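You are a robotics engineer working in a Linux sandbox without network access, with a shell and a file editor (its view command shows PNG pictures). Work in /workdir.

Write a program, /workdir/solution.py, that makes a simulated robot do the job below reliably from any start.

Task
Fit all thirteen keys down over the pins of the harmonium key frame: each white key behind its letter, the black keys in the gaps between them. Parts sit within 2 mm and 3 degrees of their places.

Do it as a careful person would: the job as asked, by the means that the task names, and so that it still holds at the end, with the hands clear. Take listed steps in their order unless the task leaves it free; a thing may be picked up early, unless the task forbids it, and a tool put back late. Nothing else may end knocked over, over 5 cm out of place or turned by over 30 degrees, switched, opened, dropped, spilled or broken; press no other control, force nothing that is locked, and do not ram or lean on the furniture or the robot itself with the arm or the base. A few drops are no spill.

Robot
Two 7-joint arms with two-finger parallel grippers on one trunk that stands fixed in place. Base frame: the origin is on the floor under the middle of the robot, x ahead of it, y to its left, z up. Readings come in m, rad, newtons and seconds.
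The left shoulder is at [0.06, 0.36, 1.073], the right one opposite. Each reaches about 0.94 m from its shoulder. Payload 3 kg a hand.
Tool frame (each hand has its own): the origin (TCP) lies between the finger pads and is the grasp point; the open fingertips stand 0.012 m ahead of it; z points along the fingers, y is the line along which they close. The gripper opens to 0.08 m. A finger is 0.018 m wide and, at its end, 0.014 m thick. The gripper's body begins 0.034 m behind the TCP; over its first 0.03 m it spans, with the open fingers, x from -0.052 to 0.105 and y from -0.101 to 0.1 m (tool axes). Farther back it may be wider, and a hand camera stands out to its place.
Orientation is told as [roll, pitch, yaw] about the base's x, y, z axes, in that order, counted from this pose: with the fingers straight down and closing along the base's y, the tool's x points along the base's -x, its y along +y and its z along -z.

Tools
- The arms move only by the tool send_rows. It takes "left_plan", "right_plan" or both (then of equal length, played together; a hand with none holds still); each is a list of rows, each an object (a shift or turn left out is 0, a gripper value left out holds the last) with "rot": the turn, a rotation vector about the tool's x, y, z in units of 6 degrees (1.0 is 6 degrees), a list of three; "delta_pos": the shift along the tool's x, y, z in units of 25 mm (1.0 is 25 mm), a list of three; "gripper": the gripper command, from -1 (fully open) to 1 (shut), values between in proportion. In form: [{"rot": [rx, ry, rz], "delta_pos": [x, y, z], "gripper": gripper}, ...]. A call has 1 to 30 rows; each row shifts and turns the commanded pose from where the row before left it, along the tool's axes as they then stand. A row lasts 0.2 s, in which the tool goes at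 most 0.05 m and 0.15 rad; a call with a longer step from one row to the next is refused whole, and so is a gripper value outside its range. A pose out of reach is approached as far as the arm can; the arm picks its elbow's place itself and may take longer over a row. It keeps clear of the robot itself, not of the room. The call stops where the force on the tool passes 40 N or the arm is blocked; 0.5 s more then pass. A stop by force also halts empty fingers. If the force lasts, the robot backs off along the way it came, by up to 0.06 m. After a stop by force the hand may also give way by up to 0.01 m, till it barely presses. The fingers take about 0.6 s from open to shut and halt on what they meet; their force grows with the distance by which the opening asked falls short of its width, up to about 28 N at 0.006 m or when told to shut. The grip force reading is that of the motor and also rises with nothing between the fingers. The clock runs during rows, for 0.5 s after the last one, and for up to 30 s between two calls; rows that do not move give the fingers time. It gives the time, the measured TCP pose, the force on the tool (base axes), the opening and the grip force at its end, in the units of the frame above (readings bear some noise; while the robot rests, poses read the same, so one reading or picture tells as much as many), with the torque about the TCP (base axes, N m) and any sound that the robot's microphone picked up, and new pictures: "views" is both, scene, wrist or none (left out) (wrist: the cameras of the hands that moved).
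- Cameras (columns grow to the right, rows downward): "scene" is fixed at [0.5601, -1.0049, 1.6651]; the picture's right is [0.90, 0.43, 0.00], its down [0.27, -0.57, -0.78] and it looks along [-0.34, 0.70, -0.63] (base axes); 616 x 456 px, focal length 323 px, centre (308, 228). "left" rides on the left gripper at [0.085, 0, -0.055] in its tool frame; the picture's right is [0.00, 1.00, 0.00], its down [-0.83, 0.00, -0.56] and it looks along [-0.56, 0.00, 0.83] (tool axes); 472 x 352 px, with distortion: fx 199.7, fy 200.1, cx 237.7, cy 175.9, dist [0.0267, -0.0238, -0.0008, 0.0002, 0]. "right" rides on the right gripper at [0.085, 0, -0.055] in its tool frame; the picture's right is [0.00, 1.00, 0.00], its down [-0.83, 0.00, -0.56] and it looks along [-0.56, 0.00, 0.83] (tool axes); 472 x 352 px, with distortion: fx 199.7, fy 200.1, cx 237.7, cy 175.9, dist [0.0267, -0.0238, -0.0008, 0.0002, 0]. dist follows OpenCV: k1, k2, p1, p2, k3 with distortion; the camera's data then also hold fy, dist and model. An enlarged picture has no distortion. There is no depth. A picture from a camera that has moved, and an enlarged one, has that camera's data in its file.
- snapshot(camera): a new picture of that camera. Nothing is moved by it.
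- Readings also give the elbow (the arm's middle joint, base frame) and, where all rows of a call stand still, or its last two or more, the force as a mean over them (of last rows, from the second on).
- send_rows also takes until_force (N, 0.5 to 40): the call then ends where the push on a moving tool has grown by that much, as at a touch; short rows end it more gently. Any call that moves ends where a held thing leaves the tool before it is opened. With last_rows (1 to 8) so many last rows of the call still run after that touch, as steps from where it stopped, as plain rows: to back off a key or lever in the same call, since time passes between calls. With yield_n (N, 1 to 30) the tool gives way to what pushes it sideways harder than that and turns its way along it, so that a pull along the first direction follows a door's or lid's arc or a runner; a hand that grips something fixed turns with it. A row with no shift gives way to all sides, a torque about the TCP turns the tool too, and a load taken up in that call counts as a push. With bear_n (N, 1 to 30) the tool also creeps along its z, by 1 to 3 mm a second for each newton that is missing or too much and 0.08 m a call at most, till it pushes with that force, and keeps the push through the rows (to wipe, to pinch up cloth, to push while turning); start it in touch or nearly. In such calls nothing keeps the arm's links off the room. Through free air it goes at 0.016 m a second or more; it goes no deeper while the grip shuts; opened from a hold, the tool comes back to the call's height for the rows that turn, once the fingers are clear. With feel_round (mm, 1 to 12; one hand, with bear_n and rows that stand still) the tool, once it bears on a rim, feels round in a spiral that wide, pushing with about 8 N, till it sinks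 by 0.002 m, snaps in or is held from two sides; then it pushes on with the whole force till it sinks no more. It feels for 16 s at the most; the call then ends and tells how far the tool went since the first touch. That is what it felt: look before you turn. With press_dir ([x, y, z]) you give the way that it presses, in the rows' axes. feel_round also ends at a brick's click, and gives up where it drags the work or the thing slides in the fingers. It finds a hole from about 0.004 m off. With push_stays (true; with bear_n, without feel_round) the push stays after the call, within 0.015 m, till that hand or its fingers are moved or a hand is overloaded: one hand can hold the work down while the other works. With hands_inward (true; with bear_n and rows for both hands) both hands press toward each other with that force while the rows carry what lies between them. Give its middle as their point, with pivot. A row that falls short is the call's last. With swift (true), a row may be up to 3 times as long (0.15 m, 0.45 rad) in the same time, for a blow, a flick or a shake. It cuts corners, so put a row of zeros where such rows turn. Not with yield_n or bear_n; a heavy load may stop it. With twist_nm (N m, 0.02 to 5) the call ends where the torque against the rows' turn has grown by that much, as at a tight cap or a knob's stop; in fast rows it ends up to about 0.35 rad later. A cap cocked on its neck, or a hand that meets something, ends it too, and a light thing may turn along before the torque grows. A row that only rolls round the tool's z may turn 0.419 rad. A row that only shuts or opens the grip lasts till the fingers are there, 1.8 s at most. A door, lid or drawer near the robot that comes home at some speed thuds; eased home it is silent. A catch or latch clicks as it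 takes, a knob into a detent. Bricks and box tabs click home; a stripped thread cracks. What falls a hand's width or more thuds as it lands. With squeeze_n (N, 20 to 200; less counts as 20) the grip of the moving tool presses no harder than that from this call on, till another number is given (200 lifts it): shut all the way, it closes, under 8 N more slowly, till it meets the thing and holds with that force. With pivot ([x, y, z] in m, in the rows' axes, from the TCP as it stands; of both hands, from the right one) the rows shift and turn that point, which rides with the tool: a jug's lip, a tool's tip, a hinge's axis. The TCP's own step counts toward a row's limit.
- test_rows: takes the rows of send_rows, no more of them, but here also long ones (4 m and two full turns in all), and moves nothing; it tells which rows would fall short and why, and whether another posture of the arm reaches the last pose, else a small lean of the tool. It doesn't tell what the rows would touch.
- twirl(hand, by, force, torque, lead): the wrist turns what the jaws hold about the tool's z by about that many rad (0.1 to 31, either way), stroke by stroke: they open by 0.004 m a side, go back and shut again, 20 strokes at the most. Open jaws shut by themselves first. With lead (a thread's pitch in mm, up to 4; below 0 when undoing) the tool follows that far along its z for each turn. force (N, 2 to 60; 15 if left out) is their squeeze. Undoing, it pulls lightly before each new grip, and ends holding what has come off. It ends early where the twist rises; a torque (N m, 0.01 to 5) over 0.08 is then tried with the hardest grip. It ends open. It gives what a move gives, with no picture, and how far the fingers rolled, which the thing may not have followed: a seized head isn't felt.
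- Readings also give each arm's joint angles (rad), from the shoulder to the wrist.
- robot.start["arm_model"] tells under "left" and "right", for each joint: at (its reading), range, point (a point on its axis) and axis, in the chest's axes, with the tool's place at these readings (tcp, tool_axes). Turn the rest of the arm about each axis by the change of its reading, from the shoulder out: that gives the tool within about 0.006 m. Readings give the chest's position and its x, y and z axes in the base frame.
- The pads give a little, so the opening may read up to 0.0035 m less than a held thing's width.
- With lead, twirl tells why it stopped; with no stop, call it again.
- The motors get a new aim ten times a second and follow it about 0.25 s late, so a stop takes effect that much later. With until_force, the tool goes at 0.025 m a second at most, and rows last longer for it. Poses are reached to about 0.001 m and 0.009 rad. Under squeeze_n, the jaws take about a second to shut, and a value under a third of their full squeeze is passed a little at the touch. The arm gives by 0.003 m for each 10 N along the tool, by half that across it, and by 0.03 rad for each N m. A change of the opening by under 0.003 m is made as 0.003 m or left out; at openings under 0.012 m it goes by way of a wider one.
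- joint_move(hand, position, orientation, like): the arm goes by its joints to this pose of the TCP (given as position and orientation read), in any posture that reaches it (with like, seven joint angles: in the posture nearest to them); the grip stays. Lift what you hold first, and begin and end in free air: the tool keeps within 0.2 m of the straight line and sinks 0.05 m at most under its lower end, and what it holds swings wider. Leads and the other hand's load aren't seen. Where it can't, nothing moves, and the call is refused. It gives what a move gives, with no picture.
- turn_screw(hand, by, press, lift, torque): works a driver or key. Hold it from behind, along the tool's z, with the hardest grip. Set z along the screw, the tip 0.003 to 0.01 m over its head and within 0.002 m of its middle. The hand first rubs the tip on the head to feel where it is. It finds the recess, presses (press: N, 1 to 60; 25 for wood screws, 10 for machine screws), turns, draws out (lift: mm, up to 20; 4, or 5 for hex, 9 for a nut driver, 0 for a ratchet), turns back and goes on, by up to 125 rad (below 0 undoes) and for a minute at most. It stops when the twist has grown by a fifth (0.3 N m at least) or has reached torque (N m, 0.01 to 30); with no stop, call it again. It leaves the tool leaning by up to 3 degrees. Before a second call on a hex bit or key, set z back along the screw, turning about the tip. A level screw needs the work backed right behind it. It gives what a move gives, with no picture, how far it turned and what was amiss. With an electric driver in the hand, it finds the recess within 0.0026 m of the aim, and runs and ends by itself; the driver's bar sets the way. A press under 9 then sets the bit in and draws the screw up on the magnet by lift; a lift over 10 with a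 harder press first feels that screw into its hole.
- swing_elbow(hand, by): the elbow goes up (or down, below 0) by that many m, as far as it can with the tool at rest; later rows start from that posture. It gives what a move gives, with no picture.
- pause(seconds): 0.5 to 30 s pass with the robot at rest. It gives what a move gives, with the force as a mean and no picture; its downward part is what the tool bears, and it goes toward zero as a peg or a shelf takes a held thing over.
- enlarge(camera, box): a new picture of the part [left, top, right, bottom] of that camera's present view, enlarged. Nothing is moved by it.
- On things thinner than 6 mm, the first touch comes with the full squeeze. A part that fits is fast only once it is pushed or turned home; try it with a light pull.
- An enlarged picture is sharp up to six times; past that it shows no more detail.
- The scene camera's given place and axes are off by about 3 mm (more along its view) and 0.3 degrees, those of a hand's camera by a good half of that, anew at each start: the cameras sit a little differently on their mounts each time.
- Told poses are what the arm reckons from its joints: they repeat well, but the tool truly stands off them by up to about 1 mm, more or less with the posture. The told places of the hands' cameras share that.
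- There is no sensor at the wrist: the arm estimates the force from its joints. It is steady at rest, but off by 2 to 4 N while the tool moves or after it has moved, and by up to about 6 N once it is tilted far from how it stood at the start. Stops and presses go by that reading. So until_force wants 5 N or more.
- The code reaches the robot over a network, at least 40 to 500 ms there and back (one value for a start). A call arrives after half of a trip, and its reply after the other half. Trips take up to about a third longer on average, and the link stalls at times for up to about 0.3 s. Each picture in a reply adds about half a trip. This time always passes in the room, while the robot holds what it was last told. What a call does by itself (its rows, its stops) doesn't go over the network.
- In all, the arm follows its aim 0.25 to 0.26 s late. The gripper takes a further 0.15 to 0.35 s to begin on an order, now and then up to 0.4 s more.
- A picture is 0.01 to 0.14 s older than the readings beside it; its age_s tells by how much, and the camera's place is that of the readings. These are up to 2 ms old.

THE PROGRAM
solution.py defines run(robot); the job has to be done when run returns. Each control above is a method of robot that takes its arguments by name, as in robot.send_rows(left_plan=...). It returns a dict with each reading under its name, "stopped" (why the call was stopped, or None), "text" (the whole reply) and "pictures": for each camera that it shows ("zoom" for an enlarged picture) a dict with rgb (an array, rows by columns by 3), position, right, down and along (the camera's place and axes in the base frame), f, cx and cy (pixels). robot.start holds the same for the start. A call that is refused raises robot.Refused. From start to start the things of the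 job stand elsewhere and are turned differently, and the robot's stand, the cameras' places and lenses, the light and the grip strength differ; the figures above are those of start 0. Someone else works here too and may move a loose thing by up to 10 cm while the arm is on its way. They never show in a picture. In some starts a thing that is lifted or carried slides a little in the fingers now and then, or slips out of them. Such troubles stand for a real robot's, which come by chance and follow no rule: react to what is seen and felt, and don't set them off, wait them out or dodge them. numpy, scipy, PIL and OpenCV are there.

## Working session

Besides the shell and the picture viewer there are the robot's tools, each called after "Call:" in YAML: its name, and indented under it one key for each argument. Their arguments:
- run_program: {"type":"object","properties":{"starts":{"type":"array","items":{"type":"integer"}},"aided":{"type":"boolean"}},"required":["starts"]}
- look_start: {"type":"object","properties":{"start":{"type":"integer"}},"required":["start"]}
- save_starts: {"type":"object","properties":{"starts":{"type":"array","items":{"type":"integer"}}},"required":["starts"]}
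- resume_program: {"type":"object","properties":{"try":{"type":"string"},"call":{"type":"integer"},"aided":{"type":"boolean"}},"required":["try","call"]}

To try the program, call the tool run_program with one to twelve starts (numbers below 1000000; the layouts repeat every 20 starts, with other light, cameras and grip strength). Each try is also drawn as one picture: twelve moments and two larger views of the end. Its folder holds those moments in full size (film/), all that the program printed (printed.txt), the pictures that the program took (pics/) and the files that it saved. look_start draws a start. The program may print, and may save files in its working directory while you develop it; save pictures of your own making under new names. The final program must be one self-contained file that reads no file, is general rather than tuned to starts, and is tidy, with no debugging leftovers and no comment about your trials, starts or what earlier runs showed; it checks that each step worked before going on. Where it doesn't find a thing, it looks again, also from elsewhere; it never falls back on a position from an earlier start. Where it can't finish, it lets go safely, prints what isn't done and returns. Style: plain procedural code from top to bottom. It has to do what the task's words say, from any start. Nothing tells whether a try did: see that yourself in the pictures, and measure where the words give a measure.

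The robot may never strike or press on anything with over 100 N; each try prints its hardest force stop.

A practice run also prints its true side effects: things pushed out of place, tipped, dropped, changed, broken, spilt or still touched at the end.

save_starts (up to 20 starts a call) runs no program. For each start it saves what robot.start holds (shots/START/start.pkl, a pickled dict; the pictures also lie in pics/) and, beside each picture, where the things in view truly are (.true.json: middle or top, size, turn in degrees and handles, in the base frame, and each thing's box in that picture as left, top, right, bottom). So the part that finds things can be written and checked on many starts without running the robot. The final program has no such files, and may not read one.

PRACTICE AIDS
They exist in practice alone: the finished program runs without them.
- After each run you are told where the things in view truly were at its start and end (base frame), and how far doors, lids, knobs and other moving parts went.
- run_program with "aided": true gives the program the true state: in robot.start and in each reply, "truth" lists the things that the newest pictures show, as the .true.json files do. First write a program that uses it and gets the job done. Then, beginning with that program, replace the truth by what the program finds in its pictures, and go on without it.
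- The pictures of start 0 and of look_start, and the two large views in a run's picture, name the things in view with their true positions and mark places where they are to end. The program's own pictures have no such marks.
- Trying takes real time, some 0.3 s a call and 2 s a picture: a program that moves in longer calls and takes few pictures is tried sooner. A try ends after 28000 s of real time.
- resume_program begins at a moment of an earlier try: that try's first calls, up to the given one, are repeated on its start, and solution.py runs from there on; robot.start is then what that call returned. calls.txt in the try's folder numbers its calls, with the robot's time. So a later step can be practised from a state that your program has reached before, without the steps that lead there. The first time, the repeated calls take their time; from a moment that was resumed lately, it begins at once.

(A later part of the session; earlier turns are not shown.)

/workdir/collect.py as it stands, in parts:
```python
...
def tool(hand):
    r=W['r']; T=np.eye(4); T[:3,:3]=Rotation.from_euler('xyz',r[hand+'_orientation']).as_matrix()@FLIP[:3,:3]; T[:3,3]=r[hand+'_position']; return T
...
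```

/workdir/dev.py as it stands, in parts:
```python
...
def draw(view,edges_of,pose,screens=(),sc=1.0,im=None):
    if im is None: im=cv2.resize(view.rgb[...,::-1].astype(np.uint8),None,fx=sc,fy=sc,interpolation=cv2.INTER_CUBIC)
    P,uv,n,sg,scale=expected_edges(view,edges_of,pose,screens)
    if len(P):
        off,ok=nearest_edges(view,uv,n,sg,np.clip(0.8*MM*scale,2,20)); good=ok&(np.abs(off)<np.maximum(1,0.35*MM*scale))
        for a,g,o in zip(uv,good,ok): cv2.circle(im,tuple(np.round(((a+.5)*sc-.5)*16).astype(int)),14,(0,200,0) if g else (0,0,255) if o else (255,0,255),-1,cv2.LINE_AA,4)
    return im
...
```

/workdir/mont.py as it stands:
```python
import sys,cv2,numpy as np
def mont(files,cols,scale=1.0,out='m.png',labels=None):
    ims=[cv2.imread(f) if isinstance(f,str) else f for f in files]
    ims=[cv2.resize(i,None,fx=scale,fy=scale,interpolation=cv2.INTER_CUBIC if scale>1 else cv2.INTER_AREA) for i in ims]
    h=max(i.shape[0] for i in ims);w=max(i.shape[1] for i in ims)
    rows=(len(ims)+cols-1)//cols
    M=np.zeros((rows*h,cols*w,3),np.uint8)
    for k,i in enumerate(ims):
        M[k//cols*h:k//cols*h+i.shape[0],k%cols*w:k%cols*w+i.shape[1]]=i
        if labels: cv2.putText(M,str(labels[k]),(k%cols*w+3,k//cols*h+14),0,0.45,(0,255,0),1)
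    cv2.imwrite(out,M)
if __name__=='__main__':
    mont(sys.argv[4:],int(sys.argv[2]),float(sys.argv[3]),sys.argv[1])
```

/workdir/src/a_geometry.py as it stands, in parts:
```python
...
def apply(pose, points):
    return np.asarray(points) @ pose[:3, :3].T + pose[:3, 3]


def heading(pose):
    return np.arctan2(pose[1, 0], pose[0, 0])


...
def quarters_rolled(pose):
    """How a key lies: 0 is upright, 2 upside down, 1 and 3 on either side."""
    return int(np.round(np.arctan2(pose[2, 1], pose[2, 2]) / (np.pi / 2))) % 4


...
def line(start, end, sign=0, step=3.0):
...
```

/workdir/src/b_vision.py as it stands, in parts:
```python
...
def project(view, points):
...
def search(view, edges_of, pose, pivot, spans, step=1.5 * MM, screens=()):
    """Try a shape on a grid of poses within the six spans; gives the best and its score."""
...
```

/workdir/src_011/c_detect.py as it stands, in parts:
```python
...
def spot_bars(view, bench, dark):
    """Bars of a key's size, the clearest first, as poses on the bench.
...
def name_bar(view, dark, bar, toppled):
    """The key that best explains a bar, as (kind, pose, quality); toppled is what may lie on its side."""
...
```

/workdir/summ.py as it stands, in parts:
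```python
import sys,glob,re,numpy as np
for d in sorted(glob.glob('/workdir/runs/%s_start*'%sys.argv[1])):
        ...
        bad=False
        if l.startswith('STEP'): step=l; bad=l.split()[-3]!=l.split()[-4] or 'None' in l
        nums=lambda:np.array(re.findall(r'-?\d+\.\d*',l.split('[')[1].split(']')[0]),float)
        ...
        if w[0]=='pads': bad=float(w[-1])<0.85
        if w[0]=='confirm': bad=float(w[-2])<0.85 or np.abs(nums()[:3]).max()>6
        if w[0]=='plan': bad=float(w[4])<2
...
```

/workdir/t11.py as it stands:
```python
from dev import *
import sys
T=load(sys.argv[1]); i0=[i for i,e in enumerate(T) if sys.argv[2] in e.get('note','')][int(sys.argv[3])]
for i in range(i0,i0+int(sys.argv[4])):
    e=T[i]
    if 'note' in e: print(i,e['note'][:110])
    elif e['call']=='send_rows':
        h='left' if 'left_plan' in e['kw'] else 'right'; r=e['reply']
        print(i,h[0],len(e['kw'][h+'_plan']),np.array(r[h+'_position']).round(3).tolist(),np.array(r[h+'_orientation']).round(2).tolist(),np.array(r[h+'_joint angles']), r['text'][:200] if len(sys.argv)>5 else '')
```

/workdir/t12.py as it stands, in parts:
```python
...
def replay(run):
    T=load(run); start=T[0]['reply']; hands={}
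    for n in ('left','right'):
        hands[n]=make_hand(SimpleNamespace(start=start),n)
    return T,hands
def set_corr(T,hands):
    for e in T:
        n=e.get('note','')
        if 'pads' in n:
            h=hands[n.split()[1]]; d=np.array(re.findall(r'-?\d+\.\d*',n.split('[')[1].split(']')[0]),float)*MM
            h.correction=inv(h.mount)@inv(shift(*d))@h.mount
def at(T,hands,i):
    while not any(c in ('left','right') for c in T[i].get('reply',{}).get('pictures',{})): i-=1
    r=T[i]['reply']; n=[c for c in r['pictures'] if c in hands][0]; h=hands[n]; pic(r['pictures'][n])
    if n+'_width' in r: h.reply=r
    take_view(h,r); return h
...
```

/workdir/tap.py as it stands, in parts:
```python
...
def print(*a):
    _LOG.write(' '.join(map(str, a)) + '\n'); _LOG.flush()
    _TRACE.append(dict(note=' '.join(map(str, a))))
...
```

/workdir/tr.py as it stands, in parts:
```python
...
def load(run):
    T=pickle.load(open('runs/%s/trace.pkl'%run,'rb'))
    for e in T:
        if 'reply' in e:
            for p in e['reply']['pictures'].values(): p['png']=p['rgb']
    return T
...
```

Call:
run_program:
  starts: [102,103,108,107,116,119]

```text
start 102: the program ran to its end; ended at 686 s after 317 calls; force stops 0; side effects: none; picture: runs/014_start102/film.png
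truly, at the start (base frame, m): harmonium key frame middle [0.721, -0.149, 0.826], turned -90.0 degrees; white low c key middle [0.693, -0.4, 0.81], turned -86.0 degrees; black key middle [0.75, 0.049, 0.816], turned -90.0 degrees; white d key middle [0.705, -0.554, 0.81], turned -87.0 degrees; black key middle [0.711, -0.343, 0.816], turned -87.0 degrees; white e key middle [0.736, 0.205, 0.81], turned -91.0 degrees; white f key middle [0.697, 0.309, 0.81], turned 84.0 degrees; black key middle [0.818, 0.245, 0.816], turned -88.0 degrees; white g key middle [0.775, 0.009, 0.81], turned -86.0 degrees; black key middle [0.759, -0.493, 0.816], turned -91.0 degrees; white a key middle [0.704, -0.293, 0.81], turned -90.0 degrees; black key middle [0.77, 0.145, 0.816], turned -70.0 degrees; white b key middle [0.73, -0.452, 0.81], turned -87.0 degrees; white high c key middle [0.719, 0.087, 0.81], turned -91.0 degrees; music box lid middle [0.967, -0.105, 0.882], turned to -0.0 degrees (shut 0.0, open 100.0)
truly, at the end (base frame, m): harmonium key frame middle [0.721, -0.149, 0.826], turned -90.0 degrees; white low c key middle [0.729, -0.066, 0.837], turned -90.0 degrees; black key middle [0.753, -0.145, 0.843], turned -90.0 degrees; white d key middle [0.729, -0.09, 0.837], turned -90.0 degrees; black key middle [0.754, -0.199, 0.843], turned -90.0 degrees; white e key middle [0.729, -0.113, 0.837], turned -90.0 degrees; white f key middle [0.729, -0.137, 0.837], turned -90.0 degrees; black key middle [0.754, -0.105, 0.843], turned -90.0 degrees; white g key middle [0.728, -0.16, 0.837], turned -90.0 degrees; black key middle [0.754, -0.173, 0.843], turned -90.0 degrees; white a key middle [0.729, -0.184, 0.837], turned -90.0 degrees; black key middle [0.755,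 -0.075, 0.843], turned -90.0 degrees; white b key middle [0.728, -0.207, 0.837], turned -90.0 degrees; white high c key middle [0.728, -0.231, 0.837], turned -90.0 degrees
truly, parts that move: music box lid turns from 0 (shut) to 100 (open) degrees: -0 at the start, -0 to -0 on the way, -0 at the end; lighter trigger slides from 0 (shut) to 3 (open) mm: -0 at the start, -0 to -0 on the way, -0 at the end; typewriter stop key slides from 0 (shut) to 12 (open) mm: -0 at the start, -0 to -0 on the way, -0 at the end; typewriter comma key slides from 0 (shut) to 12 (open) mm: -0 at the start, -0 to -0 on the way, -0 at the end; typewriter space bar slides from 0 (shut) to 10 (open) mm: -0 at the start, -0 to -0 on the way, -0 at the end; typewriter M key slides from 0 (shut) to 12 (open) mm: -0 at the start, -0 to -0 on the way, -0 at the end; music box crank turns from 0 (shut) to 360 (open) degrees: -0 at the start, -0 to -0 on the way, -0 at the end; typewriter V key slides from 0 (shut) to 12 (open) mm: -0 at the start, -0 to -0 on the way, -0 at the end

start 103: the program ran to its end; ended at 628 s after 279 calls; force stops 0; side effects: none; picture: runs/014_start103/film.png
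truly, at the start (base frame, m): harmonium key frame middle [0.686, 0.054, 0.826], turned -87.0 degrees; white low c key middle [0.663, -0.188, 0.81], turned -89.0 degrees; black key middle [0.701, 0.249, 0.816], turned -90.0 degrees; white d key middle [0.667, -0.345, 0.81], turned -95.0 degrees; black key middle [0.677, -0.138, 0.816], turned -90.0 degrees; white e key middle [0.757, 0.392, 0.81], turned -97.0 degrees; white f key middle [0.664, 0.499, 0.81], turned -99.0 degrees; black key middle [0.635, 0.448, 0.816], turned -93.0 degrees; white g key middle [0.643, 0.209, 0.81], turned -93.0 degrees; black key middle [0.698, -0.301, 0.816], turned -90.0 degrees; white a key middle [0.667, -0.104, 0.81], turned -90.0 degrees; black key middle [0.75, 0.337, 0.816], turned -89.0 degrees; white b key middle [0.656, -0.254, 0.81], turned -91.0 degrees; white high c key middle [0.719, 0.29, 0.81], turned -87.0 degrees; lighter trigger middle [0.825, -0.252, 0.83], slid to -0.0 (shut 0.0, open 0.003); long gas lighter middle [0.825, -0.284, 0.812], turned -90.0 degrees
truly, at the end (base frame, m): harmonium key frame middle [0.686, 0.054, 0.826], turned -86.0 degrees; white low c key middle [0.689, 0.137, 0.837], turned -86.0 degrees; black key middle [0.714, 0.129, 0.843], turned -86.0 degrees; white d key middle [0.69, 0.113, 0.837], turned -86.0 degrees; black key middle [0.722, 0.005, 0.843], turned -87.0 degrees; white e key middle [0.693, 0.09, 0.837], turned -87.0 degrees; white f key middle [0.694, 0.066, 0.837], turned -87.0 degrees; black key middle [0.719, 0.06, 0.843], turned -86.0 degrees; white g key middle [0.695, 0.043, 0.837], turned -86.0 degrees; black key middle [0.721, 0.033, 0.843], turned -86.0 degrees; white a key middle [0.697, 0.019, 0.837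], turned -86.0 degrees; black key middle [0.717, 0.1, 0.843], turned -86.0 degrees; white b key middle [0.697, -0.004, 0.837], turned -86.0 degrees; white high c key middle [0.699, -0.028, 0.837], turned -86.0 degrees
truly, parts that move: lighter trigger slides from 0 (shut) to 3 (open) mm: -0 at the start, -0 to -0 on the way, -0 at the end; music box lid turns from 0 (shut) to 100 (open) degrees: -0 at the start, -0 to -0 on the way, -0 at the end; typewriter stop key slides from 0 (shut) to 12 (open) mm: -0 at the start, -0 to -0 on the way, -0 at the end; typewriter comma key slides from 0 (shut) to 12 (open) mm: -0 at the start, -0 to -0 on the way, -0 at the end; typewriter space bar slides from 0 (shut) to 10 (open) mm: -0 at the start, -0 to -0 on the way, -0 at the end; typewriter M key slides from 0 (shut) to 12 (open) mm: -0 at the start, -0 to -0 on the way, -0 at the end; typewriter V key slides from 0 (shut) to 12 (open) mm: -0 at the start, -0 to -0 on the way, -0 at the end; typewriter C key slides from 0 (shut) to 12 (open) mm: -0 at the start, -0 to -0 on the way, -0 at the end

start 108: the program ran to its end; ended at 682 s after 306 calls; force stops 0; side effects: none; picture: runs/014_start108/film.png
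truly, at the start (base frame, m): harmonium key frame middle [0.639, -0.059, 0.826], turned 93.0 degrees; white low c key middle [0.581, -0.312, 0.81], turned -89.0 degrees; black key middle [0.623, 0.139, 0.816], turned -90.0 degrees; white d key middle [0.638, -0.443, 0.81], turned -93.0 degrees; black key middle [0.605, -0.264, 0.816], turned -88.0 degrees; white e key middle [0.597, 0.295, 0.81], turned -86.0 degrees; white f key middle [0.697, 0.422, 0.81], turned -103.0 degrees; black key middle [0.657, 0.343, 0.816], turned -95.0 degrees; white g key middle [0.612, 0.102, 0.81], turned -89.0 degrees; black key middle [0.673, -0.4, 0.816], turned -88.0 degrees; white a key middle [0.63, -0.206, 0.81], turned -92.0 degrees; black key middle [0.648, 0.235, 0.816], turned -93.0 degrees; white b key middle [0.633, -0.363, 0.81], turned -91.0 degrees; white high c key middle [0.663, 0.196, 0.81], turned -89.0 degrees; music box lid middle [0.867, -0.005, 0.882], turned to -0.0 degrees (shut 0.0, open 100.0); walnut music box middle [0.87, -0.005, 0.837], turned -90.0 degrees
truly, at the end (base frame, m): harmonium key frame middle [0.639, -0.059, 0.826], turned 93.0 degrees; white low c key middle [0.637, -0.142, 0.837], turned 93.0 degrees; black key middle [0.603, -0.011, 0.843], turned 93.0 degrees; white d key middle [0.635, -0.118, 0.837], turned 93.0 degrees; black key middle [0.611, -0.134, 0.843], turned 93.0 degrees; white e key middle [0.634, -0.095, 0.837], turned 94.0 degrees; white f key middle [0.632, -0.071, 0.837], turned 94.0 degrees; black key middle [0.607, -0.065, 0.843], turned 93.0 degrees; white g key middle [0.63, -0.048, 0.837], turned 94.0 degrees; black key middle [0.609, -0.105, 0.843], turned 94.0 degrees; white a key middle [0.629,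 -0.024, 0.837], turned 93.0 degrees; black key middle [0.605, -0.038, 0.843], turned 93.0 degrees; white b key middle [0.628, -0.001, 0.837], turned 93.0 degrees; white high c key middle [0.627, 0.022, 0.837], turned 94.0 degrees; lighter trigger middle [0.775, -0.352, 0.83], slid to -0.0 (shut 0.0, open 0.003); long gas lighter middle [0.775, -0.384, 0.812], turned -90.0 degrees
truly, parts that move: music box lid turns from 0 (shut) to 100 (open) degrees: -0 at the start, -0 to -0 on the way, -0 at the end; lighter trigger slides from 0 (shut) to 3 (open) mm: -0 at the start, -0 to -0 on the way, -0 at the end; typewriter stop key slides from 0 (shut) to 12 (open) mm: -0 at the start, -0 to -0 on the way, -0 at the end; typewriter space bar slides from 0 (shut) to 10 (open) mm: -0 at the start, -0 to -0 on the way, -0 at the end; typewriter M key slides from 0 (shut) to 12 (open) mm: -0 at the start, -0 to -0 on the way, -0 at the end; music box crank turns from 0 (shut) to 360 (open) degrees: -0 at the start, -0 to -0 on the way, -0 at the end; typewriter comma key slides from 0 (shut) to 12 (open) mm: -0 at the start, -0 to -0 on the way, -0 at the end; typewriter C key slides from 0 (shut) to 12 (open) mm: -0 at the start, -0 to -0 on the way, -0 at the end

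start 107: the program ran to its end; ended at 565 s after 270 calls; force stops 0; side effects: none; picture: runs/014_start107/film.png
truly, at the start (base frame, m): harmonium key frame middle [0.627, -0.007, 0.826], turned -87.0 degrees; white low c key middle [0.614, -0.237, 0.81], turned -92.0 degrees; black key middle [0.702, 0.195, 0.816], turned -94.0 degrees; white d key middle [0.626, -0.412, 0.81], turned 106.0 degrees; black key middle [0.649, -0.201, 0.816], turned -91.0 degrees; white e key middle [0.608, 0.343, 0.81], turned -97.0 degrees; white f key middle [0.697, 0.47, 0.81], turned -103.0 degrees; black key middle [0.713, 0.405, 0.816], turned -88.0 degrees; white g key middle [0.618, 0.15, 0.81], turned -93.0 degrees; black key middle [0.648, -0.351, 0.816], turned -90.0 degrees; white a key middle [0.625, -0.159, 0.81], turned -90.0 degrees; black key middle [0.646, 0.297, 0.816], turned -90.0 degrees; white b key middle [0.62, -0.31, 0.81], turned -89.0 degrees; white high c key middle [0.625, 0.259, 0.81], turned -90.0 degrees; lighter trigger middle [0.775, -0.302, 0.83], slid to -0.0 (shut 0.0, open 0.003); long gas lighter middle [0.775, -0.334, 0.812], turned -90.0 degrees
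truly, at the end (base frame, m): harmonium key frame middle [0.627, -0.007, 0.826], turned -87.0 degrees; white low c key middle [0.631, 0.076, 0.837], turned -87.0 degrees; black key middle [0.656, 0.068, 0.843], turned -87.0 degrees; white d key middle [0.632, 0.052, 0.837], turned -87.0 degrees; black key middle [0.664, -0.056, 0.843], turned -86.0 degrees; white e key middle [0.633, 0.029, 0.837], turned -87.0 degrees; white f key middle [0.634, 0.005, 0.837], turned -87.0 degrees; black key middle [0.66, -0.001, 0.843], turned -87.0 degrees; white g key middle [0.635, -0.018, 0.837], turned -87.0 degrees; black key middle [0.662, -0.028, 0.843], turned -87.0 degrees; white a key middle [0.637, -0.041, 0.837], turned -87.0 degrees; black key middle [0.657, 0.039, 0.843], turned -87.0 degrees; white b key middle [0.639, -0.065, 0.837], turned -87.0 degrees; white high c key middle [0.64, -0.089, 0.837], turned -87.0 degrees; lighter trigger middle [0.775, -0.302, 0.83], slid to -0.0 (shut 0.0, open 0.003)
truly, parts that move: lighter trigger slides from 0 (shut) to 3 (open) mm: -0 at the start, -0 to -0 on the way, -0 at the end; music box lid turns from 0 (shut) to 100 (open) degrees: -0 at the start, -0 to -0 on the way, -0 at the end; typewriter stop key slides from 0 (shut) to 12 (open) mm: -0 at the start, -0 to -0 on the way, -0 at the end; typewriter space bar slides from 0 (shut) to 10 (open) mm: -0 at the start, -0 to -0 on the way, -0 at the end; typewriter M key slides from 0 (shut) to 12 (open) mm: -0 at the start, -0 to -0 on the way, -0 at the end; music box crank turns from 0 (shut) to 360 (open) degrees: -0 at the start, -0 to -0 on the way, -0 at the end; typewriter C key slides from 0 (shut) to 12 (open) mm: -0 at the start, -0 to -0 on the way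, -0 at the end; typewriter V key slides from 0 (shut) to 12 (open) mm: -0 at the start, -0 to -0 on the way, -0 at the end

start 116: the program ran to its end; ended at 459 s after 188 calls; force stops 0; side effects: none; picture: runs/014_start116/film.png
truly, at the start (base frame, m): harmonium key frame middle [0.616, -0.007, 0.826], turned -88.0 degrees; white low c key middle [0.601, -0.243, 0.81], turned -94.0 degrees; black key middle [0.69, 0.193, 0.816], turned -90.0 degrees; white d key middle [0.621, -0.4, 0.81], turned -87.0 degrees; black key middle [0.617, -0.198, 0.816], turned -93.0 degrees; white e key middle [0.63, 0.339, 0.81], turned -87.0 degrees; white f key middle [0.706, 0.459, 0.81], turned -90.0 degrees; black key middle [0.581, 0.424, 0.816], turned -92.0 degrees; white g key middle [0.61, 0.147, 0.81], turned -97.0 degrees; black key middle [0.661, -0.349, 0.816], turned -90.0 degrees; white a key middle [0.646, -0.15, 0.81], turned 92.0 degrees; black key middle [0.69, 0.293, 0.816], turned -85.0 degrees; white b key middle [0.61, -0.307, 0.81], turned -87.0 degrees; white high c key middle [0.587, 0.246, 0.81], turned -94.0 degrees; lighter trigger middle [0.775, -0.302, 0.83], slid to -0.0 (shut 0.0, open 0.003); long gas lighter middle [0.775, -0.334, 0.812], turned -90.0 degrees
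truly, at the end (base frame, m): harmonium key frame middle [0.616, -0.007, 0.826], turned -88.0 degrees; white low c key middle [0.622, 0.075, 0.837], turned -88.0 degrees; black key middle [0.69, 0.193, 0.816], turned -90.0 degrees; white d key middle [0.623, 0.052, 0.837], turned -88.0 degrees; black key middle [0.616, -0.217, 0.816], turned -78.0 degrees; white e key middle [0.623, 0.028, 0.837], turned -88.0 degrees; white f key middle [0.706, 0.519, 0.81], turned -83.0 degrees; black key middle [0.581, 0.424, 0.816], turned -92.0 degrees; white g key middle [0.625, -0.019, 0.837], turned -88.0 degrees; black key middle [0.661, -0.349, 0.816], turned -90.0 degrees; white a key middle [0.655, -0.22, 0.827], turned 102.0 degrees; black key middle [0.69, 0.293, 0.816], turned -85.0 degrees; white b key middle [0.626, -0.066, 0.837], turned -88.0 degrees; white high c key middle [0.627, -0.089, 0.837], turned -88.0 degrees; lighter trigger middle [0.775, -0.302, 0.83], slid to -0.0 (shut 0.0, open 0.003)
truly, parts that move: lighter trigger slides from 0 (shut) to 3 (open) mm: -0 at the start, -0 to -0 on the way, -0 at the end; music box lid turns from 0 (shut) to 100 (open) degrees: -0 at the start, -0 to -0 on the way, -0 at the end; typewriter stop key slides from 0 (shut) to 12 (open) mm: -0 at the start, -0 to -0 on the way, -0 at the end; typewriter space bar slides from 0 (shut) to 10 (open) mm: -0 at the start, -0 to -0 on the way, -0 at the end; typewriter M key slides from 0 (shut) to 12 (open) mm: -0 at the start, -0 to -0 on the way, -0 at the end; typewriter comma key slides from 0 (shut) to 12 (open) mm: -0 at the start, -0 to -0 on the way, -0 at the end; typewriter C key slides from 0 (shut) to 12 (open) mm: -0 at the start, -0 to -0 on the way, -0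 at the end; music box crank turns from 0 (shut) to 360 (open) degrees: -0 at the start, -0 to -0 on the way, -0 at the end

start 119: the program ran to its end; ended at 491 s after 254 calls; force stops 0; side effects: none; picture: runs/014_start119/film.png
truly, at the start (base frame, m): harmonium key frame middle [0.679, -0.152, 0.826], turned -94.0 degrees; white low c key middle [0.692, -0.414, 0.81], turned -89.0 degrees; black key middle [0.682, 0.046, 0.816], turned -88.0 degrees; white d key middle [0.692, -0.549, 0.81], turned -95.0 degrees; black key middle [0.723, -0.362, 0.816], turned -100.0 degrees; white e key middle [0.717, 0.189, 0.81], turned -90.0 degrees; white f key middle [0.735, 0.289, 0.81], turned -89.0 degrees; black key middle [0.673, 0.247, 0.816], turned -95.0 degrees; white g key middle [0.74, 0.008, 0.81], turned -91.0 degrees; black key middle [0.701, -0.503, 0.816], turned -93.0 degrees; white a key middle [0.668, -0.316, 0.81], turned -90.0 degrees; black key middle [0.696, 0.147, 0.816], turned -90.0 degrees; white b key middle [0.637, -0.465, 0.81], turned -91.0 degrees; white high c key middle [0.65, 0.105, 0.81], turned -86.0 degrees
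truly, at the end (base frame, m): harmonium key frame middle [0.679, -0.152, 0.826], turned -94.0 degrees; white low c key middle [0.693, -0.07, 0.837], turned -94.0 degrees; black key middle [0.717, -0.081, 0.843], turned -94.0 degrees; white d key middle [0.691, -0.094, 0.837], turned -94.0 degrees; black key middle [0.708, -0.205, 0.843], turned -94.0 degrees; white e key middle [0.69, -0.117, 0.837], turned -94.0 degrees; white f key middle [0.688, -0.141, 0.837], turned -94.0 degrees; black key middle [0.713, -0.15, 0.843], turned -94.0 degrees; white g key middle [0.686, -0.164, 0.837], turned -94.0 degrees; black key middle [0.71, -0.178, 0.843], turned -94.0 degrees; white a key middle [0.684, -0.187, 0.837], turned -94.0 degrees; black key middle [0.715, -0.11, 0.843], turned -94.0 degrees; white b key middle [0.682, -0.211, 0.837], turned -94.0 degrees; white high c key middle [0.681, -0.235, 0.837], turned -94.0 degrees; lighter trigger middle [0.825, -0.452, 0.83], slid to -0.0 (shut 0.0, open 0.003)
truly, parts that move: lighter trigger slides from 0 (shut) to 3 (open) mm: -0 at the start, -0 to -0 on the way, -0 at the end; music box lid turns from 0 (shut) to 100 (open) degrees: -0 at the start, -0 to -0 on the way, -0 at the end; typewriter stop key slides from 0 (shut) to 12 (open) mm: -0 at the start, -0 to -0 on the way, -0 at the end; typewriter comma key slides from 0 (shut) to 12 (open) mm: -0 at the start, -0 to -0 on the way, -0 at the end; typewriter space bar slides from 0 (shut) to 10 (open) mm: -0 at the start, -0 to -0 on the way, -0 at the end; typewriter M key slides from 0 (shut) to 12 (open) mm: -0 at the start, -0 to -0 on the way, -0 at the end; music box crank turns from 0 (shut) to 360 (open) degrees: -0 at the start, -0 to -0 on the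 way, -0 at the end; typewriter V key slides from 0 (shut) to 12 (open) mm: -0 at the start, -0 to -0 on the way, -0 at the end
```

```bash
cd /workdir && sed -i "s/bad=l.split()\[-3\]!=l.split()\[-4\] or 'None' in l/bad='[' in l or 'q 0' not in l/; s/bad=float(w\[-2\])<0.85 or np.abs(nums()\[:3\]).max()>6/bad=float(w[-2])<0.85 or np.abs(nums()[:3]).max()>6/" summ.py && sed -i 's/\[:22\]/[:int(os.environ.get("N",22))]/; s/^import sys/import os,sys/' summ.py && N=30 python3 summ.py 014; grep -E "spotted" runs/014_start116/log.txt | tail -5
```

```text
== 014_start102 18 steps All thirteen keys are fitted.
  STEP B B right None q 0 t 88.5
    plan x 82 gap 0.6 margin 8
  STEP F None left [0.722 0.   ] q 0 t 57.1
  STEP E None left [0.721 0.   ] q 0 t 197.5
  STEP E E right None q 0 t 235.9
  POSTURE left [0.799, -0.763, -0.894, 2.492, -0.602, 1.253, 0.283]
    plan x 82 gap 1.0 margin 4
  STEP black None left [0.722 0.295] q 0 t 267.0
  STEP black C# left None q 0 t 403.4
      short left row 6 (left hand): F changed by as much [ 0.3 -0.2 -3.5 -4.5 -7.1 -3.2] [-1.5, 0.6, 0.1]
    held [ 1.3 -0.1 0.1 0. -18. 0. ] [0.88, 0.89] 0.0106
    held [ 0.1 -0. 0.4 -0. -16.5 0. ] [0.8, 0.78] 0.0106
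  STEP black None left [0.661 0.12 ] q 0 t 548.4
  STEP black None left [0.662 0.12 ] q 0 t 577.8
== 014_start103 16 steps All thirteen keys are fitted.
  STEP black None right [ 0.686 -0.161] q 0 t 244.6
      short right row 4 (right hand): the held thing left the tool; the comma [ 0.1 -0.2 8.7 -2.4 1.6 -2.6] [-0.5, 1.0, 0.6]
  SLIPPED OUT [ 0.659 -0.139 0.902]
  spotted black [ 0.676 -0.14 0.818] -1 -1.0 0.93
  STEP black None right [ 0.686 -0.161] q 2 t 263.7
    confirm black [-4.8 0.3 3.9 0.2 -0.1 -6.4] 0.84 28.1
    held [ 2.1 -0. 5.7 0. 46.7 0. ] [0.54, 0.87] 0.0108
      short right row 4 (right hand): the held thing left the tool; the comma [ 0.3 -0.1 8.6 -0. 1.3 2.7] [0.4, -1.5, 0.0]
  SLIPPED OUT [ 0.653 -0.139 0.9 ]
  spotted black [ 0.664 -0.142 0.817] 3 1.0 0.86
  STEP high C high C left None q 0 t 170.9
      short left row 4 (left hand): the held thing left the tool; the comman [ 0.2 -0.2 7.2 0.4 -2.5 -2.5] [0.5, -0.3, -0.1]
  SLIPPED OUT [0.731 0.291 0.892]
  spotted high C [0.72 0.288 0.811] 0 1.0 1.0
== 014_start107 14 steps All thirteen keys are fitted.
  STEP B B right None q 0 t 86.5
    plan x 82 gap 1.9 margin 4
  STEP low C low C right None q 0 t 274.4
    plan x 82 gap -0.0 margin 8
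  STEP black None left [0.628 0.316] q 0 t 232.3
== 014_start108 14 steps All thirteen keys are fitted.
  STEP low C low C right None q 0 t 39.5
    seated low C [-0.7 -0.1 -1.5 -0.7 -0.9 -2.4] 0.99
  STEP D D right None q 0 t 94.1
    seated D [-0.6 -0.6 -1.7 -0.6 -0.9 -2.2] 0.99
  STEP E E left None q 0 t 56.5
      short left row 4 (left hand): the held thing left the tool; the comman [-0. -0.4 7.2 0.3 -2.8 2.2] [1.9, -0.3, -1.1]
  SLIPPED OUT [0.584 0.289 0.892]
  spotted E [0.597 0.295 0.811] 4 1.0 0.91
  STEP G G left None q 0 t 243.5
    plan x 82 gap 0.8 margin 4
  STEP B B right None q 0 t 334.7
    plan x 82 gap 0.5 margin 8
  STEP high C high C left None q 0 t 295.9
    held sharp [ 0.5 -0.2 2.9 -0.1 -65.3 0.3] [0.98, 0.98] 0.0217
  STEP black D# right None q 0 t 474.0
    held sharp [ 0. 0.1 2.7 -1. -6. -0.4] [1.0, 1.0] 0.0102
  STEP black G# left None q 0 t 566.5
    held [ -3.7 -0.1 5.7 0. -13.9 0. ] [0.54, 0.74] 0.0102
  CAUGHT
    held sharp [ 0.2 -0.2 3.1 -0. -7.5 1.3] [0.99, 0.99] 0.0102
  STEP black F# left None q 0 t 620.8
  CAUGHT
      short left None [-2.092e+02 -5.532e+02 -5.200e+01 7.600e+00 -1.800e+00 3.074e+03] [0.6, -0.1, -1.4]
  POSTURE left [0.398, 1.068, 1.07, 0.464, -0.911, 1.817, -2.257] ...2 more
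== 014_start116 12 steps Not fitted: F, A, C#, D#, F#, G#, A#
  STEP B B right None q 0 t 34.9
      short right row 5 (right hand): the held thing left the tool; the comma [0.3 0.1 0.8 0.1 0.4 0.6] [-0.7, 0.1, -1.7]
  SLIPPED OUT [ 0.577 -0.314 0.899]
  spotted B [ 0.605 -0.308 0.811] 3 1.0 0.87
  STEP B B right None q 0 t 66.4
      short right row 6 (right hand): the held thing left the tool; the comma [ 0.4 0.2 -0.1 1.4 0.6 3.6] [-0.7, -0.3, -0.8]
  SLIPPED OUT [ 0.573 -0.315 0.9 ]
  spotted B [ 0.6 -0.293 0.808] -14 0.0 0.81
  STEP F F left None q 0 t 123.4
  BAD GRIP 0.0
  STEP F F left None q 0 t 277.4
    confirm F [ 7.8 -4. -1. -0. 0.4 12.6] -0.11 -0.5
  spotted F [0.882 0.484 0.812] -89 0.0 0.79
  STEP A A right None q 0 t 214.9
    plan x 82 gap -2.0 margin 8
      short right row 5 (right hand): the held thing left the tool; the comma [-4.9700e+01 -1.0110e+02 -7.3400e+01 5.7000e+00 1.0000e-01 -3.
  SLIPPED OUT [ 0.656 -0.145 0.97 ]
  spotted A [ 0.657 -0.212 0.811] 103 -0.0 0.75
  STEP B B right None q 3 t 328.2
  STEP A A right None q 1 t 405.1
    confirm A [ 6.8 -0.2 10.7 -1. 49.4 0. ] 0.22 12.0
  spotted A [0.879 0.358 0.811] 91 -1.0 0.78
== 014_start119 13 steps All thirteen keys are fitted.
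  spotted B [ 0.605 -0.308  0.811] 3 1.0 0.87
  spotted B [ 0.6   -0.293  0.808] -14 0.0 0.81
  spotted F [0.882 0.484 0.812] -89 0.0 0.79
  spotted A [ 0.657 -0.212  0.811] 103 -0.0 0.75
  spotted A [0.879 0.358 0.811] 91 -1.0 0.78
```

View /workdir/runs/014_start116/film.png

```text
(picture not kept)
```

```bash
cd /workdir && python3 - <<'E'
from dev import *
import glob,re
for d in sorted(glob.glob('runs/0*/trace.pkl')):
    r=d.split('/')[1]
    if r<'009': continue
    T=load(r); out=[]; g=None
    for i,e in enumerate(T):
        if e.get('call')=='send_rows':
            h='left' if 'left_plan' in e['kw'] else 'right'; R=e['reply']
            if e['kw'][h+'_plan'][0].get('gripper')==1: g=(R['time'],np.array(R[h+'_position']))
            if R['stopped'] and 'left the tool' in R['stopped']:
                d_=np.array(R[h+'_position'])-g[1]; out.append('%s dt%.1f dxy%d dz%d'%(re.search(r'row \d+',R['stopped']).group(0),R['time']-g[0],norm(d_[:2])*1000,d_[2]*1000))
    if out: print(r,out)
E
python3 t11.py 014_start108 "STEP black F#" 0 60 | tail -12 | cut -c1-170; python3 t11.py 014_start116 "STEP A A" 0 14 | cut -c1-150
```

```text
009_start104 ['row 4 dt1.3 dxy0 dz74', 'row 3 dt1.5 dxy0 dz74']
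011_start103 ['row 6 dt2.0 dxy0 dz74']
011_start104 ['row 6 dt2.1 dxy0 dz75', 'row 6 dt1.8 dxy1 dz75', 'row 4 dt1.4 dxy0 dz57', 'row 4 dt1.5 dxy0 dz63']
011_start108 ['row 6 dt2.0 dxy0 dz74']
014_start103 ['row 4 dt1.9 dxy0 dz66', 'row 4 dt1.9 dxy0 dz66', 'row 4 dt1.8 dxy0 dz67']
014_start108 ['row 4 dt1.6 dxy0 dz67']
014_start116 ['row 5 dt1.6 dxy0 dz74', 'row 6 dt1.9 dxy0 dz75', 'row 5 dt3.9 dxy4 dz146']
542 l 5 [0.623, -0.064, 0.873] [-0.0, 0.0, -3.08] [-0.14  1.14  1.14  1.48 -1.08  1.23 -1.93] 
543 l 3 [0.623, -0.065, 0.923] [0.0, 0.0, -3.08] [-0.15  1.07  1.19  1.47 -1.02  1.29 -1.95] 
544 l 8 [0.653, -0.022, 0.915] [-0.0, 0.0, -3.08] [-0.23  1.09  1.19  1.47 -1.04  1.28 -2.01] 
546     frame left [-0.  -0.1 -0.   1.8 -0.  -0.2] 1.0 0.01
547 l 9 [0.658, -0.102, 0.916] [0.0, -0.0, -3.08] [ 0.04  1.18  1.12  1.16 -1.01  1.36 -2.03] 
549     frame left [ 0.2  0.2 -0.2  2.4 -0.   0. ] 1.0 0.01
550     seated F# [-0.5  0.  -0.3 -0.5 -0.2 -0.2] 0.92
551 l 30 [0.659, -0.102, 1.125] [0.0, -0.01, -3.08] [ 0.42  1.08  1.08  0.42 -0.93  1.83 -2.28] 
552 l 6 [0.659, -0.103, 1.125] [0.0, -0.0, -3.07] [ 0.4   1.07  1.07  0.46 -0.91  1.82 -2.26] 
553       short left None [-2.092e+02 -5.532e+02 -5.200e+01  7.600e+00 -1.800e+00  3.074e+03] [0.6, -0.1, -1.4]
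554   POSTURE left [0.398, 1.068, 1.07, 0.464, -0.911, 1.817, -2.257]
556 All thirteen keys are fitted.
251 STEP A A right None q 0 t 214.9
252 l 9 [0.45, 0.45, 1.073] [-0.0, -0.0, 0.0] [-0.08 -0.46 -0.13  2.53 -0.07  1.07 -0.17] 
253 r 30 [0.658, -0.149, 0.919] [0.0, 0.0, -3.11] [ 0.53  0.45 -0.21  1.88  0.12  0.83 -2.91] 
254 r 3 [0.658, -0.148, 0.887] [0.0, 0.0, -3.11] [ 0.52  0.5  -0.19  1.89  0.13  0.77 -2.92] 
255     confirm A [-0.1  0.1 -0.8 -0.   1.5  1. ] 0.96 -0.9
256     plan x 82 gap -2.0 margin 8
257 r 3 [0.658, -0.148, 0.854] [0.0, 0.0, -3.11] [ 0.54  0.56 -0.2   1.89  0.16  0.71 -2.94] 
258 r 8 [0.659, -0.148, 0.824] [0.0, 0.0, -3.11] [ 0.52  0.62 -0.18  1.88  0.17  0.66 -2.95] 
259 r 5 [0.659, -0.148, 0.824] [0.0, 0.0, -3.11] [ 0.52  0.62 -0.18  1.88  0.17  0.66 -2.95] 
260     held  [-0.3 -0.2 -0.5  0.  -1.  -0. ] [0.99, 0.99] 0.0123
261 r 6 [0.658, -0.148, 0.899] [0.0, 0.0, -3.11] [ 0.52  0.47 -0.19  1.89  0.12  0.79 -2.92] 
262     held  [ 0.1 -0.1 -0.1  0.   0.3 -0. ] [0.95, 0.95] 0.0123
263 r 30 [0.656, -0.145, 0.97] [0.0, 0.0, 3.1] [ 0.56  0.37 -0.24  1.85  0.1   0.93 -2.82] 
264       short right stopped in row 5 (right hand): the held thing left the tool; the comma [-4.9700e+01 -1.0110eTraceback (most recent call last):
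  File "/workdir/t11.py", line 5, in <module>
    e=T[i]
      ~^^^
IndexError: list index out of range
```

```bash
cd /workdir && cat > t13.py <<'E'
from t12 import *
# t13 RUN note nth count : bars and names in the following survey views
T,hands=replay(sys.argv[1]); set_corr(T,hands)
i0=[i for i,e in enumerate(T) if sys.argv[2] in e.get('note','')][int(sys.argv[3])]; dark=sys.argv[5]=='black'
ims=[]
for i in range(i0,len(T)):
    e=T[i]
    if e.get('call')=='send_rows' and e['reply']['pictures']:
        h=at(T,hands,i)
        if h.tool[2,3]<1.0: continue
        v=h.view; im=cv2.resize(v.rgb[...,::-1].astype(np.uint8),None,fx=2,fy=2,interpolation=cv2.INTER_CUBIC); print(i,h.name,h.tool[:3,3])
        for bar in spot_bars(v,0.8,dark)[:7]:
            k,p,q=name_bar(v,dark,bar,[sys.argv[5]]); print('   ',bar[:2,3].round(3).tolist(),round(np.degrees(heading(bar))),k,quarters_rolled(p),round(q,2))
            a,b=project(v,apply(bar,[[-.05,0,.02],[.05,0,.02]]))*2; cv2.line(im,tuple(a.astype(int)),tuple(b.astype(int)),(255,0,0),1)
            if q>0.6: draw(v,partial(key_edges,k),p,sc=2,im=im)
        ims.append(im)
        if len(ims)>=int(sys.argv[4]): break
mont(ims,2,1,'v/a.png')
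E
python3 t13.py 014_start116 "BAD GRIP" 0 0 F >/dev/null; python3 t13.py 014_start116 "confirm F [ 7.8" 0 2 F; cp v/a.png v/b.png; python3 t13.py 014_start103 "SLIPPED" 0 1 black; python3 -c "
import cv2,numpy as np
a=cv2.imread('v/a.png');b=cv2.imread('v/b.png'); cv2.imwrite('v/a.png',np.vstack([b,a]))"
```

```text
249 left [0.57 0.46 1.05]
    [0.889, 0.459] 92 F 2 0.77
    [0.66, 0.519] 8 F 0 0.93
    [0.855, 0.459] 88 F 3 0.6
    [0.854, 0.345] 100 F 2 0.45
269 right [ 0.57 -0.14  1.05]
    [0.652, -0.003] 0 F 1 0.72
    [0.636, 0.075] 0 D 0 0.76
    [0.636, 0.043] 0 F 3 0.63
    [0.636, -0.079] 0 F 2 0.69
    [0.891, -0.235] 92 F 2 0.74
    [0.576, -0.282] 168 F 1 0.81
    [0.643, -0.166] 112 F 2 0.66
216 right [ 0.64 -0.14  1.05]
    [0.818, -0.335] 88 black 0 0.51
    [0.677, -0.307] 0 black 0 1.0
    [0.607, -0.256] 172 black 1 0.68
    [0.645, -0.139] 0 black 2 0.88
    [0.595, 0.022] 100 black 2 0.73
    [0.766, -0.042] 4 black 0 0.13
    [0.621, -0.109] 176 black 1 0.56
```

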